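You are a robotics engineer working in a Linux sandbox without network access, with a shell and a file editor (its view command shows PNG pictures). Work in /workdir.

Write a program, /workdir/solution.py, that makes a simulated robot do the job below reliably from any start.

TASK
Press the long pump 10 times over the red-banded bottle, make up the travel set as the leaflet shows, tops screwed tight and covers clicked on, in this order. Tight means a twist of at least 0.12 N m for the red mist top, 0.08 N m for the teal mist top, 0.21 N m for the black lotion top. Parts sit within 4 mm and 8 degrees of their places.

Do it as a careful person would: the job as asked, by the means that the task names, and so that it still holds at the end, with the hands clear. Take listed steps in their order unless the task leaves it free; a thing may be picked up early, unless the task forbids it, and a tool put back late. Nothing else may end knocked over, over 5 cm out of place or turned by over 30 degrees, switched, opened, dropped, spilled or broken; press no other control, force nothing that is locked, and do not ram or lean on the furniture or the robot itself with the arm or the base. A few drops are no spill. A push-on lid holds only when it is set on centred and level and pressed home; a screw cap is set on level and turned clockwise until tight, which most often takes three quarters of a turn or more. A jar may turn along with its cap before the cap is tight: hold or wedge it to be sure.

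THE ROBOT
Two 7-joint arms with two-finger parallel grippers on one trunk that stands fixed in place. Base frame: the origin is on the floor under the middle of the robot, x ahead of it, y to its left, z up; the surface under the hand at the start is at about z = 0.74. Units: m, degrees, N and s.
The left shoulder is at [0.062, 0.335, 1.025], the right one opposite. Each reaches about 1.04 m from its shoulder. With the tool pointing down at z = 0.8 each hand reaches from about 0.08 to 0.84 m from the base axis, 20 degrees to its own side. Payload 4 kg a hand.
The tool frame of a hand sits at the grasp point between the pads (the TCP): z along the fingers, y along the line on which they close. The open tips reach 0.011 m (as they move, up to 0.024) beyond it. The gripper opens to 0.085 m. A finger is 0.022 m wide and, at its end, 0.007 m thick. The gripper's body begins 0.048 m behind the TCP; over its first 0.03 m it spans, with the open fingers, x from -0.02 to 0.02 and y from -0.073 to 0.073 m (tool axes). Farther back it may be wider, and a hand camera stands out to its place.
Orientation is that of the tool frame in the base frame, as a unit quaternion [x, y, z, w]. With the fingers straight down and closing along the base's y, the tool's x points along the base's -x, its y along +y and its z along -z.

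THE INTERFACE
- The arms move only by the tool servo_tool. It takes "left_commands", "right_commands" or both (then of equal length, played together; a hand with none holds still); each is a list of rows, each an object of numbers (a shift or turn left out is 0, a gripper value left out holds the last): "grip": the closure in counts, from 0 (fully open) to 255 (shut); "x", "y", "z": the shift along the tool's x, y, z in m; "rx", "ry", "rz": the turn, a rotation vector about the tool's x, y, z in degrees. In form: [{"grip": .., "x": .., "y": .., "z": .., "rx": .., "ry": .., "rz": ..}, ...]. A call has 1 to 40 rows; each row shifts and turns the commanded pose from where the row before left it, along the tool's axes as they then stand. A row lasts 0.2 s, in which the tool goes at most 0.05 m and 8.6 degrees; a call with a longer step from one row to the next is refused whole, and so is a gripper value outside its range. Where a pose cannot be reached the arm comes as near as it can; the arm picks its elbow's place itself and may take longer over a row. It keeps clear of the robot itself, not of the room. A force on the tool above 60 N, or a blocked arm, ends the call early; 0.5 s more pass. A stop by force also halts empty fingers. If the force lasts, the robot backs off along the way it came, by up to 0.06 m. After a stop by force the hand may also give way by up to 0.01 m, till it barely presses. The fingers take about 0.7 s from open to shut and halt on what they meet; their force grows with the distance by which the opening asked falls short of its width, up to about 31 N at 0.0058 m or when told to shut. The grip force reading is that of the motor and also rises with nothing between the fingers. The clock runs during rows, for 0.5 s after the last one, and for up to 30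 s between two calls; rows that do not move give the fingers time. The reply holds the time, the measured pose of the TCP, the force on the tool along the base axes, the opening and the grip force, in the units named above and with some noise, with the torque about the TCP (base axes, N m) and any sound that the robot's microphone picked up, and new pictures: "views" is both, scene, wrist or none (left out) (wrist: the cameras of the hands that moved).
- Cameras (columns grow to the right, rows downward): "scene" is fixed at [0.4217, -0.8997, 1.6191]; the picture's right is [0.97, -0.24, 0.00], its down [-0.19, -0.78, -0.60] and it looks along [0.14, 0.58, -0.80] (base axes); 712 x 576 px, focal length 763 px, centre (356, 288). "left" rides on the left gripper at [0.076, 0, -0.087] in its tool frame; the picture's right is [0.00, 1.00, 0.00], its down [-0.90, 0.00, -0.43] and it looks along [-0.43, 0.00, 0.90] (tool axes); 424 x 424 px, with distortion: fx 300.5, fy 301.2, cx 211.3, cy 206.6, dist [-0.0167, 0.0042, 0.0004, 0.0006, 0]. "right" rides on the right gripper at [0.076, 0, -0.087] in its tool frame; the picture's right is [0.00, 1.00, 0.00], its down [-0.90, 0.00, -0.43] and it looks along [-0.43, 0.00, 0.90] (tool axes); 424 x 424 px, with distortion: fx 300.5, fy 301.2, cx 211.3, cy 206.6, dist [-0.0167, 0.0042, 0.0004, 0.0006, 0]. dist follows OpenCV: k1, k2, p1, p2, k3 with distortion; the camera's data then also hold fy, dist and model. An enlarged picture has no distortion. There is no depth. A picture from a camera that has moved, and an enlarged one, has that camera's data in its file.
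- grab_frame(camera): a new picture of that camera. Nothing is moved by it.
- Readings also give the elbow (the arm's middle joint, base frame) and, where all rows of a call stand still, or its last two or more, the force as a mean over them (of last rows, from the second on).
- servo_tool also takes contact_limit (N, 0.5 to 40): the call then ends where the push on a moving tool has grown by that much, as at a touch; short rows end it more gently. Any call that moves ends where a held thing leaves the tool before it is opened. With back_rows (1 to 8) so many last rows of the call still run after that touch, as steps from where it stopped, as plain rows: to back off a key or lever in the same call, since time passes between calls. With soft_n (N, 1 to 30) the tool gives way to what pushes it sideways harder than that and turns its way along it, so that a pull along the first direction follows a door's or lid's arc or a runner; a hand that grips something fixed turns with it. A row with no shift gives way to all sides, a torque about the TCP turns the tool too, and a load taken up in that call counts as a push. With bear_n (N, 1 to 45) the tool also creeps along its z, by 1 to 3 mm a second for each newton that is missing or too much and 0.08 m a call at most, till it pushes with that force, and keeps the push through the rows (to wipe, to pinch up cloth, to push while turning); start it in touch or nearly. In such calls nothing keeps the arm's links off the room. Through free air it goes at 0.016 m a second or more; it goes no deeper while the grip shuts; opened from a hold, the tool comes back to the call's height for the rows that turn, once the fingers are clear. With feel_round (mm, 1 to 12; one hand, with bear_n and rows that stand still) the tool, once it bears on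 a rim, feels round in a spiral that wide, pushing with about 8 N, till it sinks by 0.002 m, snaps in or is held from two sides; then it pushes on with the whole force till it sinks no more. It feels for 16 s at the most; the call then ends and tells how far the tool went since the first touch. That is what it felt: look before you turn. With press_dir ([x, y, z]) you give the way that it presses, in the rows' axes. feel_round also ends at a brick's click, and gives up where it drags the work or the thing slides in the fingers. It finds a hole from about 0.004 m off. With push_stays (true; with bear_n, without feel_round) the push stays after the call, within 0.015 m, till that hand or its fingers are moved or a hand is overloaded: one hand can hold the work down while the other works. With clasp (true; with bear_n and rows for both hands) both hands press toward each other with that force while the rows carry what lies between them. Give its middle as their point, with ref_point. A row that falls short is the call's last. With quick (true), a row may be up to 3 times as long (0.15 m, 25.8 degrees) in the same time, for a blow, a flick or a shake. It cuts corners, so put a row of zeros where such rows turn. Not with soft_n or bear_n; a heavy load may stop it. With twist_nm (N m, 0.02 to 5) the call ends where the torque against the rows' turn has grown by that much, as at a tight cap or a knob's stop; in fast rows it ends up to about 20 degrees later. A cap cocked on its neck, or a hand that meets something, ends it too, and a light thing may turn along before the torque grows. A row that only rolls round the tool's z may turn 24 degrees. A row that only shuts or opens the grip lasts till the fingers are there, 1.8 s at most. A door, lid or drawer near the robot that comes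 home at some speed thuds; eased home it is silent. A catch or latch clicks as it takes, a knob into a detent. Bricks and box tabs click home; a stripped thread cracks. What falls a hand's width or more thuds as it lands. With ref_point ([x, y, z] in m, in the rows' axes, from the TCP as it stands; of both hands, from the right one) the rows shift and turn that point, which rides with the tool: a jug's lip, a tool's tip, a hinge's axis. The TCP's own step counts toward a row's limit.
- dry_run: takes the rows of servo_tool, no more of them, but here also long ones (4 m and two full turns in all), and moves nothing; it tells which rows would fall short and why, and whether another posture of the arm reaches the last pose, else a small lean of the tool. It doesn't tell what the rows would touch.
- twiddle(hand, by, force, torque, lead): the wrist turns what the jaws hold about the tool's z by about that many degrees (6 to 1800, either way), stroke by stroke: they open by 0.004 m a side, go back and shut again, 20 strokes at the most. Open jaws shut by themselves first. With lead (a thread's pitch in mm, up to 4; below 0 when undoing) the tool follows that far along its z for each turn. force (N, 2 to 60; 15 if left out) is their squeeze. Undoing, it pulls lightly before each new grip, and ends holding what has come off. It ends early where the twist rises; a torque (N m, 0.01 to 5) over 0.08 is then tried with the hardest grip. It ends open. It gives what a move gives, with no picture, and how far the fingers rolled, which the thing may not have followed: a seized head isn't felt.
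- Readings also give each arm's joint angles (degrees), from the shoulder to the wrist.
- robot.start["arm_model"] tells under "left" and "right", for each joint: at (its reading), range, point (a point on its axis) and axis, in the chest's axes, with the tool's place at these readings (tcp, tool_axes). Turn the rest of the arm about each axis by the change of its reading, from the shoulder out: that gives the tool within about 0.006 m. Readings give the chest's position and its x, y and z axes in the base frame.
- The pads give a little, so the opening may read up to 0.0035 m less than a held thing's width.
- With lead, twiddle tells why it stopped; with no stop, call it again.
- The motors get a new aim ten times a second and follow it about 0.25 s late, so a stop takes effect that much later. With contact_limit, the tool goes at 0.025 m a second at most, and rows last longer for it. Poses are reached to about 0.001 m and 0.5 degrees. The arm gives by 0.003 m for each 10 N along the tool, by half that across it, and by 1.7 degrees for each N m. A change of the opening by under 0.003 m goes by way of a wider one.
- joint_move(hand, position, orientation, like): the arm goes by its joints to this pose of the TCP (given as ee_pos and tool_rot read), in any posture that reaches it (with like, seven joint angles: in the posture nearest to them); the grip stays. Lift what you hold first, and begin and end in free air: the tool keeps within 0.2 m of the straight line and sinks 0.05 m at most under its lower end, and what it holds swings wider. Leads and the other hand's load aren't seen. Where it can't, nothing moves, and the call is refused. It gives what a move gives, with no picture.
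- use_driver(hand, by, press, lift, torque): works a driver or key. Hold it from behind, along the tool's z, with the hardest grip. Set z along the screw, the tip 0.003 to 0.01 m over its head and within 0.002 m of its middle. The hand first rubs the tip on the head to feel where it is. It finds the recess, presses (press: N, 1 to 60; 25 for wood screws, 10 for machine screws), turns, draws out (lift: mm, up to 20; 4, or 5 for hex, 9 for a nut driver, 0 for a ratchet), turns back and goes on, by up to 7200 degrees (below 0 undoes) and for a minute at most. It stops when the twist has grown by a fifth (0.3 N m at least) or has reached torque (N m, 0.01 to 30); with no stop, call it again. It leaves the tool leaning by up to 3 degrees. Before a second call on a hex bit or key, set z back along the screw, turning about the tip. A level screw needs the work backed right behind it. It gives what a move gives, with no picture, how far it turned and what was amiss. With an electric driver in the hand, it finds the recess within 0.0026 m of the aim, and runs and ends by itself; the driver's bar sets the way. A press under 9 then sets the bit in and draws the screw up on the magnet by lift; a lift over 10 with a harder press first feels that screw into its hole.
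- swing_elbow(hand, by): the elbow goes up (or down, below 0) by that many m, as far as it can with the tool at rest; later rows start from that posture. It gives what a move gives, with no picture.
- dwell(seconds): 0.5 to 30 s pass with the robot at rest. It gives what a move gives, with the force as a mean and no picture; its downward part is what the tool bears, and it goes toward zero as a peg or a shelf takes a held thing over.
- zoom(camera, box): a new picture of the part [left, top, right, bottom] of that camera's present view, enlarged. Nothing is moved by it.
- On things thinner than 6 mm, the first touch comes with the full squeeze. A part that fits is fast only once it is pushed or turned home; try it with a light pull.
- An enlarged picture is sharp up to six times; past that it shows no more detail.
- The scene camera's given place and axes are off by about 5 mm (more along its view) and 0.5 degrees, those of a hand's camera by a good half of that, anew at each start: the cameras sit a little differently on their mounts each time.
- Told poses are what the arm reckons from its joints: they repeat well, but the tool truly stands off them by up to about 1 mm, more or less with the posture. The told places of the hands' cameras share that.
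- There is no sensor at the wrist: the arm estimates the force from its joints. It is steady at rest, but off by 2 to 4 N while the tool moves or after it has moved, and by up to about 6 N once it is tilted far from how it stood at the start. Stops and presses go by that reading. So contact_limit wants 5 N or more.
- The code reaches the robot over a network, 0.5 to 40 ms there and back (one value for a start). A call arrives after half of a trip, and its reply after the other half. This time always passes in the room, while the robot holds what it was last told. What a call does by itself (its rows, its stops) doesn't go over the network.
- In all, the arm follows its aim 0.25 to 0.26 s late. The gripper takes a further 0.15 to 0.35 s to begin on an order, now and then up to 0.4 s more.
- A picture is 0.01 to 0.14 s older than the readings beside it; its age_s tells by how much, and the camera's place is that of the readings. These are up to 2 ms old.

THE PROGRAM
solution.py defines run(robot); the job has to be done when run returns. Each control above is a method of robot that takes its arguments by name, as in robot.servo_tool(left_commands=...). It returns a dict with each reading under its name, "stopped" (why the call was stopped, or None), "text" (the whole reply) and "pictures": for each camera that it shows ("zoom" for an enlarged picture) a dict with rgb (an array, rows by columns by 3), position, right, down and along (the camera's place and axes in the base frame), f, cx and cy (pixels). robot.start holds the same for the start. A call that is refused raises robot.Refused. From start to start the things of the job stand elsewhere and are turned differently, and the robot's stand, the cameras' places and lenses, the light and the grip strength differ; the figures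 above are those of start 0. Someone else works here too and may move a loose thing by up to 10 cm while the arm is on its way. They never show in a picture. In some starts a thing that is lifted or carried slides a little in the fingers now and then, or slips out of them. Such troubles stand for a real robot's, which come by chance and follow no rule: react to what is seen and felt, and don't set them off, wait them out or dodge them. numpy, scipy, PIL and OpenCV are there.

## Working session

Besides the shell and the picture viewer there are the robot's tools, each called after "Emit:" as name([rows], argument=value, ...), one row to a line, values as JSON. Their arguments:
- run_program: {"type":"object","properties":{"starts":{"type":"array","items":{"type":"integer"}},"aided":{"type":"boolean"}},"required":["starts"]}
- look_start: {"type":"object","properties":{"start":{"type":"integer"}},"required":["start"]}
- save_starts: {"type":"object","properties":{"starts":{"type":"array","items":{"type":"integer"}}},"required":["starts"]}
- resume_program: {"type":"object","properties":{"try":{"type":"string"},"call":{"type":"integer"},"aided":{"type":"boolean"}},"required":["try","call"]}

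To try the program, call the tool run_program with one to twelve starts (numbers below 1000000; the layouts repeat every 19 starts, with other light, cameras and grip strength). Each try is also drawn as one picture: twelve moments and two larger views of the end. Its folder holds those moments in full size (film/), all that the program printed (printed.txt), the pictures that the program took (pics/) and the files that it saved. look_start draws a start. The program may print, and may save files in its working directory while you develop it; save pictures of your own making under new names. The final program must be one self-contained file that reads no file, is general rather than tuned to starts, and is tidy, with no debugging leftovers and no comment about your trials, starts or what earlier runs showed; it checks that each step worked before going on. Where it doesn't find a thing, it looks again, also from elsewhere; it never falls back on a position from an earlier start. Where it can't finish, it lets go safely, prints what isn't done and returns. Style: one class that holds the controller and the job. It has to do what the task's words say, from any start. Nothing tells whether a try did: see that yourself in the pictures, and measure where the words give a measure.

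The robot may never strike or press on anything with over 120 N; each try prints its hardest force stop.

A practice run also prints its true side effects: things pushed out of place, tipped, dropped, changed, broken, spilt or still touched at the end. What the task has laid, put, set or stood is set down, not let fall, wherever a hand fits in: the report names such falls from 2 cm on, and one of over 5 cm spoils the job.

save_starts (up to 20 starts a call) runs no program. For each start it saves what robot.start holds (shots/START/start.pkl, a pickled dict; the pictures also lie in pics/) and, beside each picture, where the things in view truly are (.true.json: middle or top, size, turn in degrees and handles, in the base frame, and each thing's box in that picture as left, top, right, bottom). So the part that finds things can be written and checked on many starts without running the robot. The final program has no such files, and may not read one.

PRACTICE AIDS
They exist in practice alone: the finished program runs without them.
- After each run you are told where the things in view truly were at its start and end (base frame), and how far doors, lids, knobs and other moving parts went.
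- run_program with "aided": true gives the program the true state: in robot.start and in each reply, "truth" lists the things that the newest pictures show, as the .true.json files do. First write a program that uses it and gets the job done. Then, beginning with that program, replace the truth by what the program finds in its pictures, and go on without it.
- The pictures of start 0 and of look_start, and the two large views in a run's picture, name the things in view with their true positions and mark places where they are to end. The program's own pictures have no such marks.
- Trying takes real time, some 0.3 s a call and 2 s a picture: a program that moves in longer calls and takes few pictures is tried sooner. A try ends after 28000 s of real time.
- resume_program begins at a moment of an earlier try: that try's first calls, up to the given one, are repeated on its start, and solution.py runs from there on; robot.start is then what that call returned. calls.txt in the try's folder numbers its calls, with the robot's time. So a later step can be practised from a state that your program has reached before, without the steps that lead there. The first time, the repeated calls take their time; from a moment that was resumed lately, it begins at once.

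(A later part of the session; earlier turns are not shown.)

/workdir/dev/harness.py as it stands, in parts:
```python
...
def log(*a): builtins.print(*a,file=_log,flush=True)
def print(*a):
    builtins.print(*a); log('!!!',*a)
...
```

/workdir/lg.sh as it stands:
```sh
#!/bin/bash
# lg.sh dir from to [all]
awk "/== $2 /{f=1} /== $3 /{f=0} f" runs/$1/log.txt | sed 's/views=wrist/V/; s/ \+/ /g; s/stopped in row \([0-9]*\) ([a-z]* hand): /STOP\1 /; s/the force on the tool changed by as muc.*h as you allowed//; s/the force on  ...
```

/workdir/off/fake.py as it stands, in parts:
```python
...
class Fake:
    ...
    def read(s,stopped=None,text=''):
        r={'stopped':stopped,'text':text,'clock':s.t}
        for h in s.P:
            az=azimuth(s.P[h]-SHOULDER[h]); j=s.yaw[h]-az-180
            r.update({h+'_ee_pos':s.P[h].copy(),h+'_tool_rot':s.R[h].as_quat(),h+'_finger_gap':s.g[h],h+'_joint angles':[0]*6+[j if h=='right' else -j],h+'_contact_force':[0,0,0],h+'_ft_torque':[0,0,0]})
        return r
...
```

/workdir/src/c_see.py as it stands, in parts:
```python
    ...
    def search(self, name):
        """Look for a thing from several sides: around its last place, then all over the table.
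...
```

Emit:
run_program(starts=[12,13,14,15,16,17,18,20,21,23,25,28], aided=true)

```text
start 12: the program ran to its end; ended at 844 s after 563 calls; force stops 0; side effects: none; picture: runs/024_start12/film.png
truly, at the start (base frame, m): long pump middle [0.689, -0.576, 0.94], slid to -0.0 (shut 0.0, open 0.02); red-banded bottle middle [0.442, -0.252, 0.785], turned 25.0 degrees; bamboo caddy middle [0.514, -0.576, 0.755], turned -177.0 degrees; teal-banded bottle middle [0.645, -0.479, 0.785], turned -132.0 degrees; black-banded bottle middle [0.389, -0.424, 0.785], turned 120.0 degrees; balm jar middle [0.505, -0.35, 0.762], turned 136.0 degrees; red mist top middle [0.63, -0.237, 0.794], turned 175.0 degrees; red cover middle [0.51, -0.226, 0.754], turned -5.0 degrees; teal mist top middle [0.625, -0.284, 0.794], turned 175.0 degrees; teal cover middle [0.536, -0.163, 0.754], turned -5.0 degrees; black lotion top middle [0.634, -0.189, 0.793], turned 175.0 degrees; teal mist button middle [0.625, -0.284, 0.851], slid to -0.0 (shut 0.0, open 0.005); long-spouted pump top middle [0.693, -0.589, 0.829], turned -163.0 degrees; red mist button middle [0.63, -0.237, 0.851], slid to -0.0 (shut 0.0, open 0.005); black lotion pump middle [0.629, -0.188, 0.851], slid to -0.0 (shut 0.0, open 0.006); red arcade button middle [0.52, -0.015, 0.754], turned 0.0 degrees
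truly, at the end (base frame, m): long pump middle [0.69, -0.576, 0.94], slid to -0.0 (shut 0.0, open 0.02); red-banded bottle middle [0.339, -0.552, 0.791], turned -50.0 degrees; bamboo caddy middle [0.409, -0.524, 0.755], turned 22.0 degrees; teal-banded bottle middle [0.383, -0.534, 0.791], turned -172.0 degrees; black-banded bottle middle [0.429, -0.514, 0.791], turned 102.0 degrees; balm jar middle [0.478, -0.497, 0.768], turned 136.0 degrees; red mist top middle [0.339, -0.552, 0.799], turned 138.0 degrees; red cover middle [0.339, -0.552, 0.853], turned -6.0 degrees; teal mist top middle [0.383, -0.534, 0.799], turned -2.0 degrees; teal cover middle [0.383, -0.534, 0.853], turned -6.0 degrees; black lotion top middle [0.429, -0.514, 0.798], turned 23.0 degrees; teal mist button middle [0.383, -0.534, 0.857], slid to -0.0 (shut 0.0, open 0.005); black lotion pump middle [0.434, -0.512, 0.857], slid to -0.0 (shut 0.0, open 0.006); red mist button middle [0.339, -0.552, 0.857], slid to -0.0 (shut 0.0, open 0.005); arcade stick case middle [0.605, 0.175, 0.787], turned -90.0 degrees; long-spouted pump top middle [0.694, -0.589, 0.829], turned -163.0 degrees
truly, parts that move: long pump slides from 0 (shut) to 20 (open) mm: -0 at the start, -0 to 20 on the way, -0 at the end; teal mist button slides from 0 (shut) to 5 (open) mm: -0 at the start, -0 to -0 on the way, -0 at the end; red mist button slides from 0 (shut) to 5 (open) mm: -0 at the start, -0 to -0 on the way, -0 at the end; black lotion pump slides from 0 (shut) to 6 (open) mm: -0 at the start, -0 to -0 on the way, -0 at the end
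The travel set is made up.

start 13: the program ran to its end; ended at 756 s after 493 calls; force stops 0; side effects: none; picture: runs/024_start13/film.png
truly, at the start (base frame, m): long pump middle [0.633, -0.622, 0.94], slid to -0.0 (shut 0.0, open 0.02); red-banded bottle middle [0.555, -0.488, 0.785], turned -154.0 degrees; bamboo caddy middle [0.359, -0.437, 0.755], turned -48.0 degrees; teal-banded bottle middle [0.572, -0.313, 0.785], turned 136.0 degrees; black-banded bottle middle [0.629, -0.392, 0.785], turned 15.0 degrees; balm jar middle [0.622, -0.482, 0.762], turned 53.0 degrees; red mist top middle [0.644, -0.22, 0.794], turned -169.0 degrees; red cover middle [0.527, -0.243, 0.754], turned 11.0 degrees; teal mist top middle [0.654, -0.267, 0.794], turned -169.0 degrees; teal cover middle [0.534, -0.175, 0.754], turned 11.0 degrees; black lotion top middle [0.635, -0.173, 0.793], turned -169.0 degrees; black lotion pump middle [0.63, -0.174, 0.851], slid to -0.0 (shut 0.0, open 0.006); red arcade button middle [0.52, -0.015, 0.754], turned 0.0 degrees; blue arcade button middle [0.52, -0.075, 0.754], turned 0.0 degrees; red mist button middle [0.644, -0.22, 0.851], slid to -0.0 (shut 0.0, open 0.005); red arcade button middle [0.58, -0.015, 0.754], turned 0.0 degrees
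truly, at the end (base frame, m): long pump middle [0.634, -0.623, 0.94], slid to -0.0 (shut 0.0, open 0.02); red-banded bottle middle [0.299, -0.469, 0.791], turned -85.0 degrees; bamboo caddy middle [0.369, -0.442, 0.755], turned 22.0 degrees; teal-banded bottle middle [0.346, -0.452, 0.791], turned 130.0 degrees; black-banded bottle middle [0.389, -0.434, 0.791], turned -5.0 degrees; balm jar middle [0.439, -0.415, 0.768], turned 53.0 degrees; red mist top middle [0.299, -0.469, 0.799], turned -48.0 degrees; red cover middle [0.299, -0.469, 0.853], turned 12.0 degrees; teal mist top middle [0.346, -0.452, 0.799], turned -14.0 degrees; teal cover middle [0.346, -0.452, 0.853], turned 11.0 degrees; black lotion top middle [0.389, -0.434, 0.798], turned 23.0 degrees; teal mist button middle [0.346, -0.452, 0.857], slid to -0.0 (shut 0.0, open 0.005); black lotion pump middle [0.394, -0.432, 0.857], slid to -0.0 (shut 0.0, open 0.006); red mist button middle [0.299, -0.469, 0.857], slid to -0.0 (shut 0.0, open 0.005); arcade stick case middle [0.605, 0.175, 0.787], turned -90.0 degrees; red arcade button middle [0.52, -0.015, 0.754], turned 0.0 degrees
truly, parts that move: long pump slides from 0 (shut) to 20 (open) mm: -0 at the start, -0 to 20 on the way, -0 at the end; black lotion pump slides from 0 (shut) to 6 (open) mm: -0 at the start, -0 to -0 on the way, -0 at the end; red mist button slides from 0 (shut) to 5 (open) mm: -0 at the start, -0 to -0 on the way, -0 at the end; teal mist button slides from 0 (shut) to 5 (open) mm: -0 at the start, -0 to -0 on the way, -0 at the end
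The travel set is made up.

start 14: the program ran to its end; ended at 722 s after 483 calls; force stops 0; side effects: none; picture: runs/024_start14/film.png
truly, at the start (base frame, m): long pump middle [0.687, -0.676, 0.94], slid to -0.0 (shut 0.0, open 0.02); red-banded bottle middle [0.491, -0.744, 0.785], turned 4.0 degrees; bamboo caddy middle [0.561, -0.411, 0.755], turned 99.0 degrees; teal-banded bottle middle [0.443, -0.477, 0.785], turned -77.0 degrees; black-banded bottle middle [0.611, -0.577, 0.785], turned -85.0 degrees; balm jar middle [0.424, -0.403, 0.762], turned 169.0 degrees; red mist top middle [0.665, -0.271, 0.794], turned 180.0 degrees; red cover middle [0.545, -0.27, 0.754], turned 0.0 degrees; teal mist top middle [0.665, -0.319, 0.794], turned 180.0 degrees; teal cover middle [0.566, -0.205, 0.754], turned 0.0 degrees; black lotion top middle [0.666, -0.223, 0.793], turned 180.0 degrees; red arcade button middle [0.52, -0.065, 0.754], turned 0.0 degrees; blue arcade button middle [0.52, -0.125, 0.754], turned 0.0 degrees; red arcade button middle [0.58, -0.065, 0.754], turned 0.0 degrees; black lotion pump middle [0.66, -0.223, 0.851], slid to -0.0 (shut 0.0, open 0.006); teal mist button middle [0.665, -0.319, 0.851], slid to -0.0 (shut 0.0, open 0.005)
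truly, at the end (base frame, m): long pump middle [0.688, -0.676, 0.94], slid to -0.0 (shut 0.0, open 0.02); red-banded bottle middle [0.317, -0.268, 0.791], turned 7.0 degrees; bamboo caddy middle [0.387, -0.241, 0.755], turned 22.0 degrees; teal-banded bottle middle [0.361, -0.25, 0.791], turned -81.0 degrees; black-banded bottle middle [0.406, -0.232, 0.791], turned -168.0 degrees; balm jar middle [0.457, -0.213, 0.768], turned 168.0 degrees; red mist top middle [0.317, -0.268, 0.799], turned -46.0 degrees; red cover middle [0.317, -0.268, 0.853], turned 0.0 degrees; teal mist top middle [0.361, -0.25, 0.799], turned -7.0 degrees; teal cover middle [0.361, -0.25, 0.853], turned 0.0 degrees; black lotion top middle [0.406, -0.232, 0.798], turned 22.0 degrees; teal mist button middle [0.361, -0.25, 0.857], slid to -0.0 (shut 0.0, open 0.005); black lotion pump middle [0.411, -0.23, 0.857], slid to -0.0 (shut 0.0, open 0.006); red mist button middle [0.317, -0.268, 0.857], slid to -0.0 (shut 0.0, open 0.005); arcade stick case middle [0.605, 0.125, 0.787], turned -90.0 degrees; blue arcade button middle [0.52, -0.125, 0.754], turned 0.0 degrees
truly, parts that move: long pump slides from 0 (shut) to 20 (open) mm: -0 at the start, -0 to 20 on the way, -0 at the end; black lotion pump slides from 0 (shut) to 6 (open) mm: -0 at the start, -0 to -0 on the way, -0 at the end; teal mist button slides from 0 (shut) to 5 (open) mm: -0 at the start, -0 to -0 on the way, -0 at the end; red mist button slides from 0 (shut) to 5 (open) mm: -0 at the start, -0 to -0 on the way, -0 at the end
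The travel set is made up.

start 15: the program ran to its end; ended at 727 s after 471 calls; force stops 0; side effects: none; picture: runs/024_start15/film.png
truly, at the start (base frame, m): long pump middle [0.741, -0.561, 0.94], slid to -0.0 (shut 0.0, open 0.02); red-banded bottle middle [0.673, -0.451, 0.785], turned 163.0 degrees; bamboo caddy middle [0.685, -0.357, 0.755], turned -168.0 degrees; teal-banded bottle middle [0.485, -0.525, 0.785], turned 63.0 degrees; black-banded bottle middle [0.491, -0.418, 0.785], turned -171.0 degrees; balm jar middle [0.439, -0.342, 0.762], turned -31.0 degrees; red mist top middle [0.629, -0.172, 0.794], turned -163.0 degrees; red cover middle [0.514, -0.208, 0.754], turned 17.0 degrees; teal mist top middle [0.643, -0.218, 0.794], turned -163.0 degrees; teal cover middle [0.514, -0.14, 0.754], turned 17.0 degrees; black lotion top middle [0.614, -0.126, 0.793], turned -163.0 degrees; black lotion pump middle [0.609, -0.128, 0.851], slid to -0.0 (shut 0.0, open 0.006); red mist button middle [0.629, -0.172, 0.851], slid to -0.0 (shut 0.0, open 0.005)
truly, at the end (base frame, m): long pump middle [0.742, -0.562, 0.94], slid to -0.0 (shut 0.0, open 0.02); red-banded bottle middle [0.352, -0.083, 0.791], turned 152.0 degrees; bamboo caddy middle [0.425, -0.065, 0.755], turned 15.0 degrees; teal-banded bottle middle [0.398, -0.072, 0.791], turned 60.0 degrees; black-banded bottle middle [0.445, -0.06, 0.791], turned 171.0 degrees; balm jar middle [0.496, -0.049, 0.768], turned -21.0 degrees; red mist top middle [0.352, -0.083, 0.799], turned -58.0 degrees; red cover middle [0.352, -0.083, 0.853], turned 17.0 degrees; teal mist top middle [0.398, -0.072, 0.799], turned 14.0 degrees; teal cover middle [0.398, -0.072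, 0.853], turned 19.0 degrees; black lotion top middle [0.445, -0.06, 0.798], turned 17.0 degrees; teal mist button middle [0.398, -0.072, 0.857], slid to -0.0 (shut 0.0, open 0.005); red mist button middle [0.352, -0.083, 0.857], slid to -0.0 (shut 0.0, open 0.005); black lotion pump middle [0.45, -0.058, 0.857], slid to -0.0 (shut 0.0, open 0.006); blue arcade button middle [0.57, -0.025, 0.754], turned 0.0 degrees; arcade stick case middle [0.655, 0.225, 0.787], turned -90.0 degrees
truly, parts that move: long pump slides from 0 (shut) to 20 (open) mm: -0 at the start, -0 to 20 on the way, -0 at the end; black lotion pump slides from 0 (shut) to 6 (open) mm: -0 at the start, -0 to -0 on the way, -0 at the end; red mist button slides from 0 (shut) to 5 (open) mm: -0 at the start, -0 to -0 on the way, -0 at the end; teal mist button slides from 0 (shut) to 5 (open) mm: -0 at the start, -0 to -0 on the way, -0 at the end
The travel set is made up.

start 16: the program ran to its end; ended at 740 s after 495 calls; force stops 0; side effects: none; picture: runs/024_start16/film.png
truly, at the start (base frame, m): long pump middle [0.668, -0.506, 0.94], slid to -0.0 (shut 0.0, open 0.02); red-banded bottle middle [0.529, -0.569, 0.785], turned -90.0 degrees; bamboo caddy middle [0.48, -0.321, 0.755], turned -135.0 degrees; teal-banded bottle middle [0.643, -0.303, 0.785], turned -16.0 degrees; black-banded bottle middle [0.719, -0.399, 0.785], turned -169.0 degrees; balm jar middle [0.705, -0.309, 0.762], turned 162.0 degrees; red mist top middle [0.67, -0.165, 0.794], turned 180.0 degrees; red cover middle [0.55, -0.165, 0.754], turned 0.0 degrees; teal mist top middle [0.67, -0.213, 0.794], turned 180.0 degrees; teal cover middle [0.57, -0.1, 0.754], turned 0.0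 degrees; black lotion top middle [0.67, -0.117, 0.793], turned 180.0 degrees
truly, at the end (base frame, m): long pump middle [0.669, -0.506, 0.94], slid to -0.0 (shut 0.0, open 0.02); red-banded bottle middle [0.407, -0.416, 0.791], turned -109.0 degrees; bamboo caddy middle [0.471, -0.38, 0.755], turned 30.0 degrees; teal-banded bottle middle [0.449, -0.392, 0.791], turned -15.0 degrees; black-banded bottle middle [0.489, -0.368, 0.791], turned 137.0 degrees; balm jar middle [0.535, -0.343, 0.768], turned 112.0 degrees; red mist top middle [0.407, -0.416, 0.799], turned -29.0 degrees; red cover middle [0.407, -0.416, 0.853], turned -1.0 degrees; teal mist top middle [0.449, -0.392, 0.799], turned 1.0 degrees; teal cover middle [0.449, -0.392, 0.853], turned 0.0 degrees; black lotion top middle [0.489, -0.368, 0.798], turned 32.0 degrees; teal mist button middle [0.449, -0.392, 0.857], slid to -0.0 (shut 0.0, open 0.005); black lotion pump middle [0.494, -0.365, 0.857], slid to -0.0 (shut 0.0, open 0.006); red mist button middle [0.407, -0.416, 0.857], slid to -0.0 (shut 0.0, open 0.005); long-spouted pump top middle [0.675, -0.519, 0.829], turned -154.0 degrees; arcade stick case middle [0.605, 0.225, 0.787], turned -90.0 degrees
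truly, parts that move: long pump slides from 0 (shut) to 20 (open) mm: -0 at the start, -0 to 20 on the way, -0 at the end; teal mist button slides from 0 (shut) to 5 (open) mm: -0 at the start, -0 to -0 on the way, -0 at the end; red mist button slides from 0 (shut) to 5 (open) mm: -0 at the start, -0 to -0 on the way, -0 at the end; black lotion pump slides from 0 (shut) to 6 (open) mm: -0 at the start, -0 to -0 on the way, -0 at the end
The travel set is made up.

start 17: the program ran to its end; ended at 782 s after 521 calls; force stops 0; side effects: none; picture: runs/024_start17/film.png
truly, at the start (base frame, m): long pump middle [0.739, -0.553, 0.94], slid to -0.0 (shut 0.0, open 0.02); red-banded bottle middle [0.611, -0.562, 0.785], turned 39.0 degrees; bamboo caddy middle [0.528, -0.332, 0.755], turned -112.0 degrees; teal-banded bottle middle [0.741, -0.266, 0.785], turned 1.0 degrees; black-banded bottle middle [0.566, -0.506, 0.785], turned -8.0 degrees; balm jar middle [0.664, -0.397, 0.762], turned -79.0 degrees; red mist top middle [0.678, -0.146, 0.794], turned -179.0 degrees; red cover middle [0.558, -0.148, 0.754], turned 1.0 degrees; teal mist top middle [0.679, -0.194, 0.794], turned -179.0 degrees; teal cover middle [0.577, -0.082, 0.754], turned 1.0 degrees; black lotion top middle [0.677, -0.098, 0.793], turned -179.0 degrees; black lotion pump middle [0.672, -0.098, 0.851], slid to -0.0 (shut 0.0, open 0.006); red mist button middle [0.678, -0.146, 0.851], slid to -0.0 (shut 0.0, open 0.005); teal mist button middle [0.679, -0.194, 0.851], slid to -0.0 (shut 0.0, open 0.005); blue arcade button middle [0.52, -0.025, 0.754], turned 0.0 degrees; red arcade button middle [0.52, 0.035, 0.754], turned 0.0 degrees
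truly, at the end (base frame, m): long pump middle [0.74, -0.553, 0.94], slid to -0.0 (shut 0.0, open 0.02); red-banded bottle middle [0.587, -0.293, 0.791], turned 18.0 degrees; bamboo caddy middle [0.527, -0.338, 0.755], turned -145.0 degrees; teal-banded bottle middle [0.548, -0.321, 0.791], turned -39.0 degrees; black-banded bottle middle [0.508, -0.35, 0.791], turned 147.0 degrees; balm jar middle [0.467, -0.38, 0.768], turned -80.0 degrees; red mist top middle [0.587, -0.293, 0.799], turned -22.0 degrees; red cover middle [0.587, -0.293, 0.853], turned 0.0 degrees; teal mist top middle [0.548, -0.321, 0.799], turned -9.0 degrees; teal cover middle [0.548, -0.321, 0.853], turned 0.0 degrees; black lotion top middle [0.508, -0.35, 0.798], turned -144.0 degrees; black lotion pump middle [0.504, -0.353, 0.857], slid to -0.0 (shut 0.0, open 0.006); teal mist button middle [0.548, -0.321, 0.857], slid to -0.0 (shut 0.0, open 0.005); red mist button middle [0.587, -0.293, 0.857], slid to -0.0 (shut 0.0, open 0.005); arcade stick case middle [0.605, 0.225, 0.787], turned -90.0 degrees; red arcade button middle [0.52, 0.035, 0.754], turned 0.0 degrees
truly, parts that move: long pump slides from 0 (shut) to 20 (open) mm: -0 at the start, -0 to 20 on the way, -0 at the end; black lotion pump slides from 0 (shut) to 6 (open) mm: -0 at the start, -0 to -0 on the way, -0 at the end; red mist button slides from 0 (shut) to 5 (open) mm: -0 at the start, -0 to -0 on the way, -0 at the end; teal mist button slides from 0 (shut) to 5 (open) mm: -0 at the start, -0 to -0 on the way, -0 at the end
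The travel set is made up.

start 18: the program ran to its end; ended at 823 s after 532 calls; force stops 0; side effects: none; picture: runs/024_start18/film.png
truly, at the start (base frame, m): long pump middle [0.693, -0.6, 0.94], slid to -0.0 (shut 0.0, open 0.02); red-banded bottle middle [0.621, -0.376, 0.785], turned -172.0 degrees; bamboo caddy middle [0.532, -0.426, 0.755], turned 89.0 degrees; teal-banded bottle middle [0.535, -0.617, 0.785], turned -58.0 degrees; black-banded bottle middle [0.719, -0.341, 0.785], turned -117.0 degrees; balm jar middle [0.674, -0.499, 0.762], turned -61.0 degrees; red mist top middle [0.652, -0.2, 0.794], turned 178.0 degrees; red cover middle [0.532, -0.196, 0.754], turned -2.0 degrees; teal mist top middle [0.65, -0.248, 0.794], turned 178.0 degrees; teal cover middle [0.554, -0.132, 0.754], turned -2.0 degrees; black lotion top middle [0.654, -0.152, 0.793], turned 178.0 degrees; long-spouted pump top middle [0.703, -0.61, 0.829], turned -136.0 degrees; round sanitiser bottle middle [0.703, -0.61, 0.819], turned -136.0 degrees; teal mist button middle [0.65, -0.248, 0.851], slid to -0.0 (shut 0.0, open 0.005)
truly, at the end (base frame, m): long pump middle [0.694, -0.6, 0.94], slid to -0.0 (shut 0.0, open 0.02); red-banded bottle middle [0.439, -0.462, 0.791], turned 162.0 degrees; bamboo caddy middle [0.504, -0.424, 0.755], turned 31.0 degrees; teal-banded bottle middle [0.481, -0.437, 0.791], turned -60.0 degrees; black-banded bottle middle [0.523, -0.411, 0.791], turned -142.0 degrees; balm jar middle [0.567, -0.385, 0.768], turned -91.0 degrees; red mist top middle [0.439, -0.462, 0.799], turned -37.0 degrees; red cover middle [0.439, -0.462, 0.853], turned -3.0 degrees; teal mist top middle [0.481, -0.437,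 0.799], turned -5.0 degrees; teal cover middle [0.481, -0.437, 0.853], turned 18.0 degrees; black lotion top middle [0.523, -0.411, 0.798], turned 30.0 degrees; teal mist button middle [0.481, -0.437, 0.857], slid to -0.0 (shut 0.0, open 0.005); black lotion pump middle [0.527, -0.409, 0.857], slid to -0.0 (shut 0.0, open 0.006); red mist button middle [0.439, -0.462, 0.857], slid to -0.0 (shut 0.0, open 0.005); arcade stick case middle [0.605, 0.175, 0.787], turned -90.0 degrees; long-spouted pump top middle [0.703, -0.611, 0.829], turned -136.0 degrees
truly, parts that move: long pump slides from 0 (shut) to 20 (open) mm: -0 at the start, -0 to 20 on the way, -0 at the end; teal mist button slides from 0 (shut) to 5 (open) mm: -0 at the start, -0 to -0 on the way, -0 at the end; red mist button slides from 0 (shut) to 5 (open) mm: -0 at the start, -0 to -0 on the way, -0 at the end; black lotion pump slides from 0 (shut) to 6 (open) mm: -0 at the start, -0 to -0 on the way, -0 at the end
The travel set is made up.

start 20: the program ran to its end; ended at 897 s after 609 calls; force stops 0; side effects: none; picture: runs/024_start20/film.png
truly, at the start (base frame, m): long pump middle [0.685, -0.608, 0.94], slid to -0.0 (shut 0.0, open 0.02); red-banded bottle middle [0.459, -0.363, 0.785], turned -103.0 degrees; bamboo caddy middle [0.65, -0.434, 0.755], turned 153.0 degrees; teal-banded bottle middle [0.409, -0.696, 0.785], turned 130.0 degrees; black-banded bottle middle [0.512, -0.671, 0.785], turned -158.0 degrees; balm jar middle [0.719, -0.11, 0.762], turned -166.0 degrees; red mist top middle [0.662, -0.257, 0.794], turned 174.0 degrees; red cover middle [0.543, -0.244, 0.754], turned -6.0 degrees; teal mist top middle [0.657, -0.304, 0.794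], turned 174.0 degrees; teal cover middle [0.569, -0.181, 0.754], turned -6.0 degrees; black lotion top middle [0.667, -0.209, 0.793], turned 174.0 degrees; long-spouted pump top middle [0.692, -0.62, 0.829], turned -149.0 degrees; teal mist button middle [0.657, -0.304, 0.851], slid to -0.0 (shut 0.0, open 0.005)
truly, at the end (base frame, m): long pump middle [0.686, -0.608, 0.94], slid to -0.0 (shut 0.0, open 0.02); red-banded bottle middle [0.564, -0.425, 0.791], turned -94.0 degrees; bamboo caddy middle [0.498, -0.46, 0.755], turned -151.0 degrees; teal-banded bottle middle [0.522, -0.448, 0.791], turned 142.0 degrees; black-banded bottle middle [0.479, -0.471, 0.791], turned -5.0 degrees; balm jar middle [0.434, -0.497, 0.768], turned -174.0 degrees; red mist top middle [0.564, -0.425, 0.799], turned -4.0 degrees; red cover middle [0.564, -0.425, 0.853], turned -6.0 degrees; teal mist top middle [0.522, -0.448, 0.799], turned 2.0 degrees; teal cover middle [0.522, -0.448, 0.853], turned -7.0 degrees; black lotion top middle [0.479, -0.471, 0.798], turned -152.0 degrees; black lotion pump middle [0.474, -0.474, 0.857], slid to -0.0 (shut 0.0, open 0.006); teal mist button middle [0.522, -0.448, 0.857], slid to -0.0 (shut 0.0, open 0.005); red mist button middle [0.564, -0.425, 0.857], slid to -0.0 (shut 0.0, open 0.005); long-spouted pump top middle [0.693, -0.62, 0.829], turned -149.0 degrees; arcade stick case middle [0.605, 0.175, 0.787], turned -90.0 degrees
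truly, parts that move: long pump slides from 0 (shut) to 20 (open) mm: -0 at the start, -0 to 20 on the way, -0 at the end; teal mist button slides from 0 (shut) to 5 (open) mm: -0 at the start, -0 to -0 on the way, -0 at the end; red mist button slides from 0 (shut) to 5 (open) mm: -0 at the start, -0 to -0 on the way, -0 at the end; black lotion pump slides from 0 (shut) to 6 (open) mm: -0 at the start, -0 to -0 on the way, -0 at the end
filling the red bottle: the red bottle slipped out of the fingers
filling the red bottle: the red bottle has been moved
the red cover: the red cover slipped out of the fingers
the red cover: the red cover has been moved
The travel set is made up.

start 21: the program ran to its end; ended at 747 s after 505 calls; force stops 0; side effects: none; picture: runs/024_start21/film.png
truly, at the start (base frame, m): long pump middle [0.684, -0.553, 0.94], slid to -0.0 (shut 0.0, open 0.02); red-banded bottle middle [0.51, -0.68, 0.785], turned -37.0 degrees; bamboo caddy middle [0.514, -0.453, 0.755], turned -71.0 degrees; teal-banded bottle middle [0.655, -0.399, 0.785], turned 55.0 degrees; black-banded bottle middle [0.509, -0.194, 0.785], turned 45.0 degrees; balm jar middle [0.732, -0.438, 0.762], turned 174.0 degrees; red mist top middle [0.679, -0.193, 0.794], turned 179.0 degrees; red cover middle [0.559, -0.19, 0.754], turned -1.0 degrees; teal mist top middle [0.678, -0.241, 0.794], turned 179.0 degrees; teal cover middle [0.581, -0.125, 0.754], turned -1.0 degrees; black lotion top middle [0.68, -0.145, 0.793], turned 179.0 degrees; black lotion pump middle [0.675, -0.145, 0.851], slid to -0.0 (shut 0.0, open 0.006); red mist button middle [0.679, -0.193, 0.851], slid to -0.0 (shut 0.0, open 0.005); blue arcade button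 middle [0.52, -0.075, 0.754], turned 0.0 degrees; red arcade button middle [0.52, -0.015, 0.754], turned 0.0 degrees; yellow arcade button middle [0.58, -0.075, 0.754], turned 0.0 degrees
truly, at the end (base frame, m): long pump middle [0.685, -0.553, 0.94], slid to -0.0 (shut 0.0, open 0.02); red-banded bottle middle [0.554, -0.425, 0.791], turned -43.0 degrees; bamboo caddy middle [0.489, -0.463, 0.755], turned -150.0 degrees; teal-banded bottle middle [0.513, -0.449, 0.791], turned 45.0 degrees; black-banded bottle middle [0.469, -0.474, 0.791], turned -156.0 degrees; balm jar middle [0.427, -0.5, 0.768], turned -137.0 degrees; red mist top middle [0.554, -0.425, 0.799], turned -36.0 degrees; red cover middle [0.554, -0.425, 0.853], turned -2.0 degrees; teal mist top middle [0.513, -0.449, 0.799], turned -10.0 degrees; teal cover middle [0.513, -0.449, 0.853], turned -2.0 degrees; black lotion top middle [0.469, -0.474, 0.798], turned -149.0 degrees; black lotion pump middle [0.465, -0.477, 0.857], slid to -0.0 (shut 0.0, open 0.006); teal mist button middle [0.513, -0.449, 0.857], slid to -0.0 (shut 0.0, open 0.005); red mist button middle [0.554, -0.425, 0.857], slid to -0.0 (shut 0.0, open 0.005); long-spouted pump top middle [0.688, -0.567, 0.829], turned -169.0 degrees; arcade stick case middle [0.605, 0.175, 0.787], turned -90.0 degrees
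truly, parts that move: long pump slides from 0 (shut) to 20 (open) mm: -0 at the start, -0 to 20 on the way, -0 at the end; black lotion pump slides from 0 (shut) to 6 (open) mm: -0 at the start, -0 to -0 on the way, -0 at the end; red mist button slides from 0 (shut) to 5 (open) mm: -0 at the start, -0 to -0 on the way, -0 at the end; teal mist button slides from 0 (shut) to 5 (open) mm: -0 at the start, -0 to -0 on the way, -0 at the end
The travel set is made up.

start 23: the program ran to its end; ended at 810 s after 567 calls; force stops 0; side effects: none; picture: runs/024_start23/film.png
truly, at the start (base frame, m): long pump middle [0.773, -0.634, 0.94], slid to -0.0 (shut 0.0, open 0.02); red-banded bottle middle [0.666, -0.559, 0.785], turned -178.0 degrees; bamboo caddy middle [0.58, -0.372, 0.755], turned -141.0 degrees; teal-banded bottle middle [0.588, -0.581, 0.785], turned 97.0 degrees; black-banded bottle middle [0.803, -0.462, 0.785], turned -35.0 degrees; balm jar middle [0.784, -0.334, 0.762], turned 177.0 degrees; red mist top middle [0.75, -0.187, 0.794], turned -176.0 degrees; red cover middle [0.63, -0.196, 0.754], turned 4.0 degrees; teal mist top middle [0.753, -0.235, 0.794], turned -176.0 degrees; teal cover middle [0.646, -0.129, 0.754], turned 4.0 degrees; black lotion top middle [0.747, -0.139, 0.793], turned -176.0 degrees
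truly, at the end (base frame, m): long pump middle [0.774, -0.635, 0.94], slid to -0.0 (shut 0.0, open 0.02); red-banded bottle middle [0.646, -0.345, 0.791], turned -172.0 degrees; bamboo caddy middle [0.586, -0.389, 0.755], turned -143.0 degrees; teal-banded bottle middle [0.605, -0.373, 0.791], turned 84.0 degrees; black-banded bottle middle [0.568, -0.403, 0.791], turned 121.0 degrees; balm jar middle [0.528, -0.434, 0.768], turned 178.0 degrees; red mist top middle [0.646, -0.345, 0.799], turned -12.0 degrees; red cover middle [0.646, -0.345, 0.853], turned 3.0 degrees; teal mist top middle [0.605, -0.373, 0.799], turned 13.0 degrees; teal cover middle [0.605, -0.373, 0.853], turned 35.0 degrees; black lotion top middle [0.568, -0.403, 0.798], turned -144.0 degrees; black lotion pump middle [0.564, -0.406, 0.857], slid to -0.0 (shut 0.0, open 0.006); teal mist button middle [0.605, -0.373, 0.857], slid to -0.0 (shut 0.0, open 0.005); red mist button middle [0.646, -0.345, 0.857], slid to -0.0 (shut 0.0, open 0.005); arcade stick case middle [0.705, 0.175, 0.787], turned -90.0 degrees; long-spouted pump top middle [0.779, -0.648, 0.829], turned -159.0 degrees
truly, parts that move: long pump slides from 0 (shut) to 20 (open) mm: -0 at the start, -0 to 20 on the way, -0 at the end; teal mist button slides from 0 (shut) to 5 (open) mm: -0 at the start, -0 to -0 on the way, -0 at the end; red mist button slides from 0 (shut) to 5 (open) mm: -0 at the start, -0 to -0 on the way, -0 at the end; black lotion pump slides from 0 (shut) to 6 (open) mm: -0 at the start, -0 to -0 on the way, -0 at the end
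the black top: the spout of the lotion top does not show
The travel set is made up.

start 25: the program ran to its end; ended at 802 s after 534 calls; force stops 0; side effects: none; picture: runs/024_start25/film.png
truly, at the start (base frame, m): long pump middle [0.741, -0.533, 0.94], slid to -0.0 (shut 0.0, open 0.02); red-banded bottle middle [0.486, -0.503, 0.785], turned -96.0 degrees; bamboo caddy middle [0.487, -0.347, 0.755], turned 120.0 degrees; teal-banded bottle middle [0.672, -0.459, 0.785], turned 108.0 degrees; black-banded bottle middle [0.758, -0.406, 0.785], turned -21.0 degrees; balm jar middle [0.734, -0.693, 0.762], turned 160.0 degrees; red mist top middle [0.729, -0.251, 0.794], turned 168.0 degrees; red cover middle [0.612, -0.227, 0.754], turned -12.0 degrees; teal mist top middle [0.72, -0.298, 0.794], turned 168.0 degrees; teal cover middle [0.644, -0.168, 0.754], turned -12.0 degrees; black lotion top middle [0.739, -0.204, 0.793], turned 168.0 degrees; red arcade button middle [0.57, -0.015, 0.754], turned 0.0 degrees
truly, at the end (base frame, m): long pump middle [0.742, -0.533, 0.94], slid to -0.0 (shut 0.0, open 0.02); red-banded bottle middle [0.386, -0.374, 0.791], turned -102.0 degrees; bamboo caddy middle [0.449, -0.333, 0.755], turned 33.0 degrees; teal-banded bottle middle [0.426, -0.347, 0.791], turned 71.0 degrees; black-banded bottle middle [0.465, -0.321, 0.791], turned -40.0 degrees; balm jar middle [0.51, -0.293, 0.768], turned 89.0 degrees; red mist top middle [0.386, -0.374, 0.799], turned -27.0 degrees; red cover middle [0.386, -0.374, 0.853], turned -13.0 degrees; teal mist top middle [0.426, -0.347, 0.799], turned -9.0 degrees; teal cover middle [0.426, -0.347, 0.853], turned -12.0 degrees; black lotion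 top middle [0.465, -0.321, 0.798], turned 34.0 degrees; teal mist button middle [0.426, -0.347, 0.857], slid to -0.0 (shut 0.0, open 0.005); black lotion pump middle [0.47, -0.318, 0.857], slid to -0.0 (shut 0.0, open 0.006); red mist button middle [0.386, -0.374, 0.857], slid to -0.0 (shut 0.0, open 0.005); arcade stick case middle [0.655, 0.175, 0.787], turned -90.0 degrees; red arcade button middle [0.57, -0.015, 0.754], turned 0.0 degrees
truly, parts that move: long pump slides from 0 (shut) to 20 (open) mm: -0 at the start, -0 to 20 on the way, -0 at the end; teal mist button slides from 0 (shut) to 5 (open) mm: -0 at the start, -0 to -0 on the way, -0 at the end; red mist button slides from 0 (shut) to 5 (open) mm: -0 at the start, -0 to -0 on the way, -0 at the end; black lotion pump slides from 0 (shut) to 6 (open) mm: -0 at the start, -0 to 1.2 on the way, -0 at the end
the black top: the fingers met something on their way to the black top
The travel set is made up.

start 28: the program ran to its end; ended at 821 s after 519 calls; force stops 0; side effects: set red button is still touched; picture: runs/024_start28/film.png
truly, at the start (base frame, m): long pump middle [0.682, -0.54, 0.94], slid to -0.0 (shut 0.0, open 0.02); red-banded bottle middle [0.669, -0.656, 0.785], turned 36.0 degrees; bamboo caddy middle [0.695, -0.35, 0.755], turned -3.0 degrees; teal-banded bottle middle [0.565, -0.487, 0.785], turned -168.0 degrees; black-banded bottle middle [0.524, -0.407, 0.785], turned 89.0 degrees; balm jar middle [0.478, -0.558, 0.762], turned 89.0 degrees; red mist top middle [0.677, -0.188, 0.794], turned -169.0 degrees; red cover middle [0.559, -0.212, 0.754], turned 11.0 degrees; teal mist top middle [0.686, -0.235, 0.794], turned -169.0 degrees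; teal cover middle [0.566, -0.144, 0.754], turned 11.0 degrees; black lotion top middle [0.667, -0.141, 0.793], turned -169.0 degrees; long-spouted pump top middle [0.691, -0.551, 0.829], turned -143.0 degrees; black lotion pump middle [0.662, -0.142, 0.851], slid to -0.0 (shut 0.0, open 0.006); red mist button middle [0.677, -0.188, 0.851], slid to -0.0 (shut 0.0, open 0.005); round sanitiser bottle middle [0.691, -0.551, 0.819], turned -143.0 degrees; teal mist button middle [0.686, -0.235, 0.851], slid to -0.0 (shut 0.0, open 0.005)
truly, at the end (base frame, m): long pump middle [0.683, -0.54, 0.94], slid to -0.0 (shut 0.0, open 0.02); red-banded bottle middle [0.675, -0.187, 0.865], turned 62.0 degrees; bamboo caddy middle [0.429, -0.342, 0.755], turned 30.0 degrees; black-banded bottle middle [0.448, -0.331, 0.791], turned 90.0 degrees; balm jar middle [0.478, -0.558, 0.762], turned 89.0 degrees; red mist top middle [0.675, -0.187, 0.873], turned 28.0 degrees; red cover middle [0.559, -0.212, 0.754], turned 11.0 degrees; teal mist top middle [0.686, -0.235, 0.793], turned -169.0 degrees; teal cover middle [0.566, -0.144, 0.754], turned 11.0 degrees; black lotion top middle [0.667, -0.141, 0.793], turned -169.0 degrees; red mist button middle [0.675, -0.187, 0.93], slid to 0.0015 (shut 0.0, open 0.005); black lotion pump middle [0.662, -0.142, 0.851], slid to -0.0 (shut 0.0, open 0.006); teal mist button middle [0.686, -0.235, 0.851], slid to -0.0 (shut 0.0, open 0.005); drying stand middle [0.677, -0.188, 0.78], turned -79.0 degrees; green arcade button middle [0.69, -0.025, 0.754], turned 0.0 degrees; yellow arcade button middle [0.63, -0.025, 0.754], turned 0.0 degrees
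truly, parts that move: long pump slides from 0 (shut) to 20 (open) mm: -0 at the start, -0 to 20 on the way, -0 at the end; black lotion pump slides from 0 (shut) to 6 (open) mm: -0 at the start, -0 to -0 on the way, -0 at the end; red mist button slides from 0 (shut) to 5 (open) mm: -0 at the start, -0 to 1.7 on the way, 1.5 at the end; teal mist button slides from 0 (shut) to 5 (open) mm: -0 at the start, -0 to -0 on the way, -0 at the end
the red bottle: the red bottle slipped out of the fingers
the red bottle: the red bottle has been moved
the red top: the red top did not go in
the red top: the red top is not on its thread
the red top: the left hand fell short: None
the red top: the left hand missed the bottle
the red top: the red top met something on its way down
the red top: the left hand missed the bottle
taking the hands clear: the red top did not go in
taking the hands clear: the red top did not go in
taking the hands clear: the red top did not go in
taking the hands clear: the red top did not go in
taking the hands clear: the red top did not go in
taking the hands clear: the red top did not go in
Not done: the red top, the teal top, the black top, taking the left hand away, turning the lotion spout, the red cover, the teal cover, the jar, checking the set
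```

```bash
cd /workdir; W=160 ./lg.sh 024_start28 3 4 | head -24; echo ...; awk '/== 7 /{f=1} f' runs/024_start28/log.txt | grep -E '^==|!!!|~|pulled|turned|felt|lower|load|sight|spot' | sed 's/ \+/ /g' | cut -c1-150 | head -50
```

```text
== 3 the red bottle call 104 clock 169.0
 spot True fit 0.50 red bottle err [0.5 1.1] tilt 0 z [0.74, 0.831]/0.7416 yaw -3.0/-40 (age 0)
 #110 177.1 r13 conta=7 [ 0.6522 -0.497 0.8114] y289.9 p49.9 F [-2.5, 2.8, 0.2] Tz 0.27 g 0.0476 
 #116 182.7 r23 [ 0.6208 -0.4124 0.8773] y290.0 p50.1 F [-2.2, 3.2, 2.4] Tz 0.02 g 0.0 STOP7 the held thing left the tool; the commanded pose is now the 
 ~ IN HAND red-banded bottle [14.6 3.6 85.1] [0.646, -0.471, 0.785] yaw 28.0 tilt 0
 cpu 0.8
!!! the red bottle: the red bottle slipped out of the fingers
== 3 the red bottle call 116 clock 182.7
 spot False fit -0.03 red bottle err [ 7.8 -32. ] tilt 0 z [0.74, 0.831]/0.7416 yaw 28.0/-40 (age 0)
 spot True fit 0.50 red bottle err [-0.4 -0. ] tilt 0 z [0.74, 0.831]/0.7416 yaw 28.0/-40 (age 0)
 cpu 2.0
!!! the red bottle: the red bottle has been moved
== 3 the red bottle call 129 clock 202.7
 spot True fit 0.61 red bottle err [0.2 1.2] tilt 0 z [0.74, 0.831]/0.7416 yaw 28.0/-40 (age 0)
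 #135 212.9 r12 conta=7 [ 0.6468 -0.4665 0.8142] y270.2 p29.8 F [-1.8, 2.4, 1.9] Tz 0.13 g 0.0473 
 load red bottle err [0. 0.9] tilt 1 z [0.821, 0.913]/0.8232 yaw 28.0/-40 (age 0) slid 0.0 seen [-0.3 0.9 0.2]
 sight shift [-0. 0.3] fit 0.84 [ 0.3649 -0.3776]
 #146 226.3 r10 conta=7 [ 0.3647 -0.3753 0.85 ] y269.9 p29.9 F [-3.0, 1.5, 0.2] Tz 0.28 g 0.0312 
 #150 230.9 r9 conta=6 [ 0.3654 -0.3741 0.8214] y269.9 p30.3 F [-2.3, 0.8, 0.2] Tz 0.17 g 0.0312 STOP9 
 lower left 0.0000 red bottle err [-0.9 1.1] tilt 1 z [0.746, 0.838]/0.7476 yaw 28.0/-40 (age 0)
 released red bottle err [0.9 1.4] tilt 0 z [0.746, 0.837]/0.7476 yaw 28.0/-40 (age 0)
 cpu 1.0
...
== 7 the red top call 194 clock 298.5
 spot True fit 0.70 red top err [-0.1 -0.6] tilt 0 z [0.747, 0.84]/0.8216 yaw -169.0/-168 (age 0)
 load red top err [-0.2 -0.4] tilt 0 z [0.852, 0.946]/0.9268 yaw 160.0/142 (age 0) slid 0.0 seen [1.3 1.1 0.2]
 sight shift [-0.5 -0.9] fit 0.88 [ 0.3645 -0.379 ]
 load red top err [-0.6 -0.2] tilt 0 z [0.853, 0.946]/0.9274 yaw 160.0/142 (age 0) slid 0.0 seen [1.3 1.1 0.2]
 sight shift [-0.1 0.2] fit 0.84 [ 0.3645 -0.3788]
 lower left 0.0061 red top err [-0.9 0.2] tilt 0 z [0.764, 0.857]/0.8384 yaw 159.0/142 (age 0)
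 felt in 10
 lower left 0.0061 red top err [-0.3 0.3] tilt 0 z [0.764, 0.857]/0.8384 yaw 159.0/141 (age 0)
!!! the red top: the red top did not go in
== 7 the red top call 239 clock 366.9
 load red top err [-0.2 -0. ] tilt 0 z [0.853, 0.947]/0.9277 yaw 159.0/141 (age 0) slid 0.0 seen [1.3 1.1 0.2]
 sight shift [-0.1 -0. ] fit 0.87 [ 0.3643 -0.3788]
 load red top err [-0.4 -0.1] tilt 0 z [0.852, 0.946]/0.9267 yaw 159.0/142 (age 0) slid 0.0 seen [1.3 1.1 0.2]
 sight shift [-0.2 -0.3] fit 0.85 [ 0.3641 -0.3791]
 lower left -0.0005 red top err [-0.3 -0.1] tilt 0 z [0.757, 0.851]/0.8318 yaw 159.0/141 (age 0)
 turned 180 creep -1.10 Fz 4.3->6.7 | => rel -49 top -21.0 bot 28.0 dz 11.0 tilt 0
 turned 180 creep -1.60 Fz 0.7->5.2 | => rel 131 top 159.0 bot 28.0 dz 10.0 tilt 0
 turned 165 creep -1.50 Fz 0.0->5.2 | => rel -34 top -6.0 bot 28.0 dz 8.0 tilt 0
 ~ red-banded bottle [0.364, -0.379, 0.791] -> [0.365, -0.38, 0.807] yaw 28.0 tilt 0
 pulled 14.40 grip 29.1 28.6
!!! the red top: the red top is not on its thread
 ~ red-banded bottle [0.365, -0.38, 0.807] -> [0.364, -0.382, 0.849] yaw 25.0 tilt 3
 ~ IN HAND red mist top [ 0. 2.3 29.8] [0.364, -0.381, 0.858] yaw -8.0 tilt 3
 ~ red-banded bottle [0.364, -0.382, 0.849] -> [0.366, -0.382, 0.857] yaw 26.0 tilt 3
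!!! the red top: the left hand fell short: None
== 7 the red top call 286 clock 445.4
 ~ red-banded bottle [0.366, -0.382, 0.856] -> [0.357, -0.393, 0.856] yaw 26.0 tilt 3
 load red top err [-2.2 2.5] tilt 3 z [0.817, 0.912]/0.8976 yaw -8.0/-23 (age 0) slid 25.5 seen [0. 0. 0.]
 ~ red-banded bottle [0.357, -0.394, 0.856] -> [0.375, -0.381, 0.9] yaw -167.0 tilt 22
 ~ IN HAND red mist top [-1. -0.5 0.5] [0.373, -0.383, 0.908] yaw 159.0 tilt 22
 ~ red-banded bottle [0.375, -0.381, 0.901] -> [0.426, -0.388, 0.909] yaw -116.0 tilt 11
 ~ IN HAND red mist top [0.5 0.6 0.5] [0.426, -0.39, 0.917] yaw -150.0 tilt 12
 ~ red-banded bottle [0.426, -0.388, 0.909] -> [0.426, -0.343, 0.918] yaw -46.0 tilt 9
 ~ IN HAND red mist top [ 0.2 -0.5 -0.1] [0.425, -0.342, 0.926] yaw -80.0 tilt 9
 spot False fit 0.58 caddy err [0.1 0.3] tilt 0 z [0.74, 0.77]/0.7416 yaw 30.0/30 (age 0)
 ~ red-banded bottle [0.426, -0.343, 0.918] -> [0.379, -0.604, 0.969] yaw 136.0 tilt 11
 ~ red-banded bottle [0.379, -0.604, 0.969] -> [0.594, -0.519, 0.953] yaw 153.0 tilt 22
 ~ IN HAND red mist top [-0.9 -0. -0.1] [0.591, -0.519, 0.961] yaw 120.0 tilt 22
 ~ red-banded bottle [0.594, -0.519, 0.954] -> [0.572, -0.391, 0.942] yaw 164.0 tilt 21
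 ~ red-banded bottle [0.572, -0.392, 0.943] -> [0.488, -0.228, 0.973] yaw -136.0 tilt 21
 ~ red-banded bottle [0.488, -0.228, 0.973] -> [0.57, -0.328, 0.963] yaw -136.0 tilt 22
 ~ red-banded bottle [0.57, -0.328, 0.963] -> [0.497, -0.407, 0.962] yaw -116.0 tilt 21
 ~ red-banded bottle [0.498, -0.407, 0.962] -> [0.515, -0.501, 0.989] yaw -31.0 tilt 16
 ~ IN HAND red mist top [ 0.5 -0.1 0.3] [0.517, -0.501, 0.997] yaw -64.0 tilt 16
 ~ red-banded bottle [0.515, -0.501, 0.99] -> [0.536, -0.367, 0.99] yaw -15.0 tilt 16
 ~ red-banded bottle [0.536, -0.367, 0.99] -> [0.443, -0.06, 0.958] yaw 65.0 tilt 2
 ~ IN HAND red mist top [0.1 0. 0.1] [0.442, -0.06, 0.965] yaw 31.0 tilt 2
 ~ red-banded bottle [0.443, -0.06, 0.957] -> [0.566, -0.512, 0.983] yaw 64.0 tilt 21
 ~ IN HAND red mist top [ 0.5 0.2 -0.1] [0.565, -0.509, 0.99] yaw 30.0 tilt 21
```

```bash
cd /workdir && cat > st.py <<'E'
import re,sys,glob
for d in sys.argv[1:]:
    L=open(d+'/log.txt').read().split('\n'); out=[]; pulled=None
    for l in L:
        if l.startswith('== ') and 'top' in l: out.append('|'+l.split()[3][0])
        m=re.search(r'pulled (\S+)',l)
        if m: pulled=float(m[1]); continue
        m=re.search(r'turned (\S+) creep (\S+).*\| rel (\S+) top \S+ bot (\S+).*=> rel (\S+) top \S+ bot (\S+)',l)
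        if m and pulled is not None:
            w=lambda a:(a+180)%360-180
            out.append('[p%.1f c%.1f th%.0f b%.0f]'%(pulled,float(m[2]),w(float(m[3])-float(m[5])),w(float(m[4])-float(m[6])))); pulled=None
        m=re.search(r'lotion (\S+) (\S+) true (\S+)',l)
        if m and m[3]!='None': out.append('L%+.0f/%s'%((float(m[1])-float(m[3])+180)%360-180,m[2][1:]))
        m=re.search(r'felt in (\S+)',l)
        if m: out.append('f'+m[1])
        m=re.search(r'check \[(.*)\] fit (\S+)',l)
        if m: out.append('k%.1f/%s'%(max(abs(float(x)) for x in m[1].split()),m[2][1:]))
    print(d.split('_')[-1],' '.join(out))
E
python3 st.py runs/024_start*
```

```text
start12 |r [p0.3 c-0.2 th29 b0] [p0.1 c-0.3 th29 b0] [p0.4 c-0.2 th30 b0] [p0.5 c-0.3 th30 b0] [p0.3 c0.0 th30 b0] [p0.1 c-0.1 th30 b0] [p0.1 c0.8 th15 b4] |t f3 [p-0.1 c0.5 th15 b1] [p0.3 c1.2 th0 b1] |b f1 L-2/.31 [p0.1 c0.2 th16 b0] L-0/.29 [p0.3 c1.0 th1 b2] L-1/.56 L-2/.55 k0.9/.86 k0.8/.79 k1.2/.62 k1.6/.50
start13 |r [p0.2 c0.7 th16 b0] [p0.3 c1.6 th1 b0] |t [p0.3 c0.6 th16 b2] [p0.1 c1.6 th0 b16] |b f1 L-3/.21 [p0.1 c0.7 th17 b5] L-3/.20 [p0.9 c1.1 th1 b2] L-1/.49 L-2/.49 k1.3/.62 k0.2/.79 k0.9/.55 k0.7/.53
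start14 |r [p-0.1 c1.5 th15 b1] |t [p0.6 c1.7 th17 b0] |b L-0/.23 [p0.6 c1.3 th13 b0] L-1/.49 L+0/.61 f10 k0.4/.65 k0.9/.77 k0.5/.66 k2.1/.59
start15 f1 |r [p-0.1 c2.2 th16 b10] |t [p0.3 c1.8 th16 b0] |b L+2/.41 [p0.5 c1.3 th17 b8] L-2/.44 L-2/.47 k0.8/.70 k0.8/.78 k0.2/.59 k0.3/.64
start16 |r [p0.5 c0.8 th16 b0] [p0.4 c1.3 th0 b1] |t [p0.5 c0.8 th15 b1] |b L-2/.22 [p0.5 c0.6 th15 b2] L-0/.25 [p0.1 c1.0 th1 b17] L-2/.55 k0.2/.82 k0.5/.80 k1.2/.57 k0.6/.54
start17 |r [p0.4 c0.7 th14 b1] [p0.4 c1.2 th0 b1] |t [p0.0 c1.0 th16 b5] |b f1 L+138/.19 [p0.6 c0.5 th12 b15] L-7/.34 [p0.4 c2.1 th0 b11] L-2/.48 L+1/.43 L+2/.47 k0.5/.61 k0.3/.75 k0.8/.62 k0.4/.57
start18 f10 |r [p0.3 c0.7 th16 b1] [p0.3 c2.4 th1 b1] |t f1 [p0.2 c0.9 th16 b1] |b L-0/.30 [p0.5 c1.0 th9 b2] L+0/.53 L-1/.52 k0.6/.85 k0.4/.81 k0.6/.60 k0.3/.56
start20 |r f1 [p0.2 c0.1 th17 b0] [p-0.2 c1.5 th0 b1] |t [p0.3 c0.5 th15 b1] [p0.2 c1.2 th0 b1] |b f1 L-2/.28 [p0.1 c0.3 th16 b1] L-2/.30 [p-0.1 c1.3 th1 b2] L-2/.50 L-2/.50 L+0/.51 L+1/.51 k0.5/.58 k0.7/.73 k1.1/.69 k0.4/.55
start21 |r [p-0.2 c0.6 th17 b6] [p0.2 c1.1 th0 b2] |t [p-0.4 c0.4 th15 b8] [p0.7 c1.0 th0 b1] |b L-2/.26 [p0.2 c0.7 th9 b0] L-3/.25 [p-0.3 c0.9 th5 b1] L-0/.49 L+0/.53 k0.7/.59 k0.7/.75 k1.5/.67 k1.1/.56
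start23 |r [p0.7 c0.2 th16 b4] [p0.1 c1.8 th1 b1] |t [p0.3 c0.4 th15 b7] [p0.1 c1.8 th0 b1] |b L-2/.18 [p0.2 c0.3 th16 b1] L+157/.16 L+156/.16 |b L-2/.33 [p0.1 c1.1 th1 b2] L-2/.42 L-2/.40 L+2/.47 L+2/.45 k0.6/.58 k1.0/.73 k0.2/.60 k1.5/.60
start25 |r f1 [p0.3 c0.8 th15 b1] |t [p0.1 c0.9 th15 b8] |b f2 L+124/.17 L+120/.18 |b L+0/.31 [p0.5 c0.4 th16 b7] L+142/.19 [p0.5 c1.6 th1 b22] L-0/.53 L-2/.48 k0.3/.75 k0.5/.79 k0.5/.60 k0.6/.53
start28 |r f10 |r |r |r f10 f10 f10 f10 f10 f10
```

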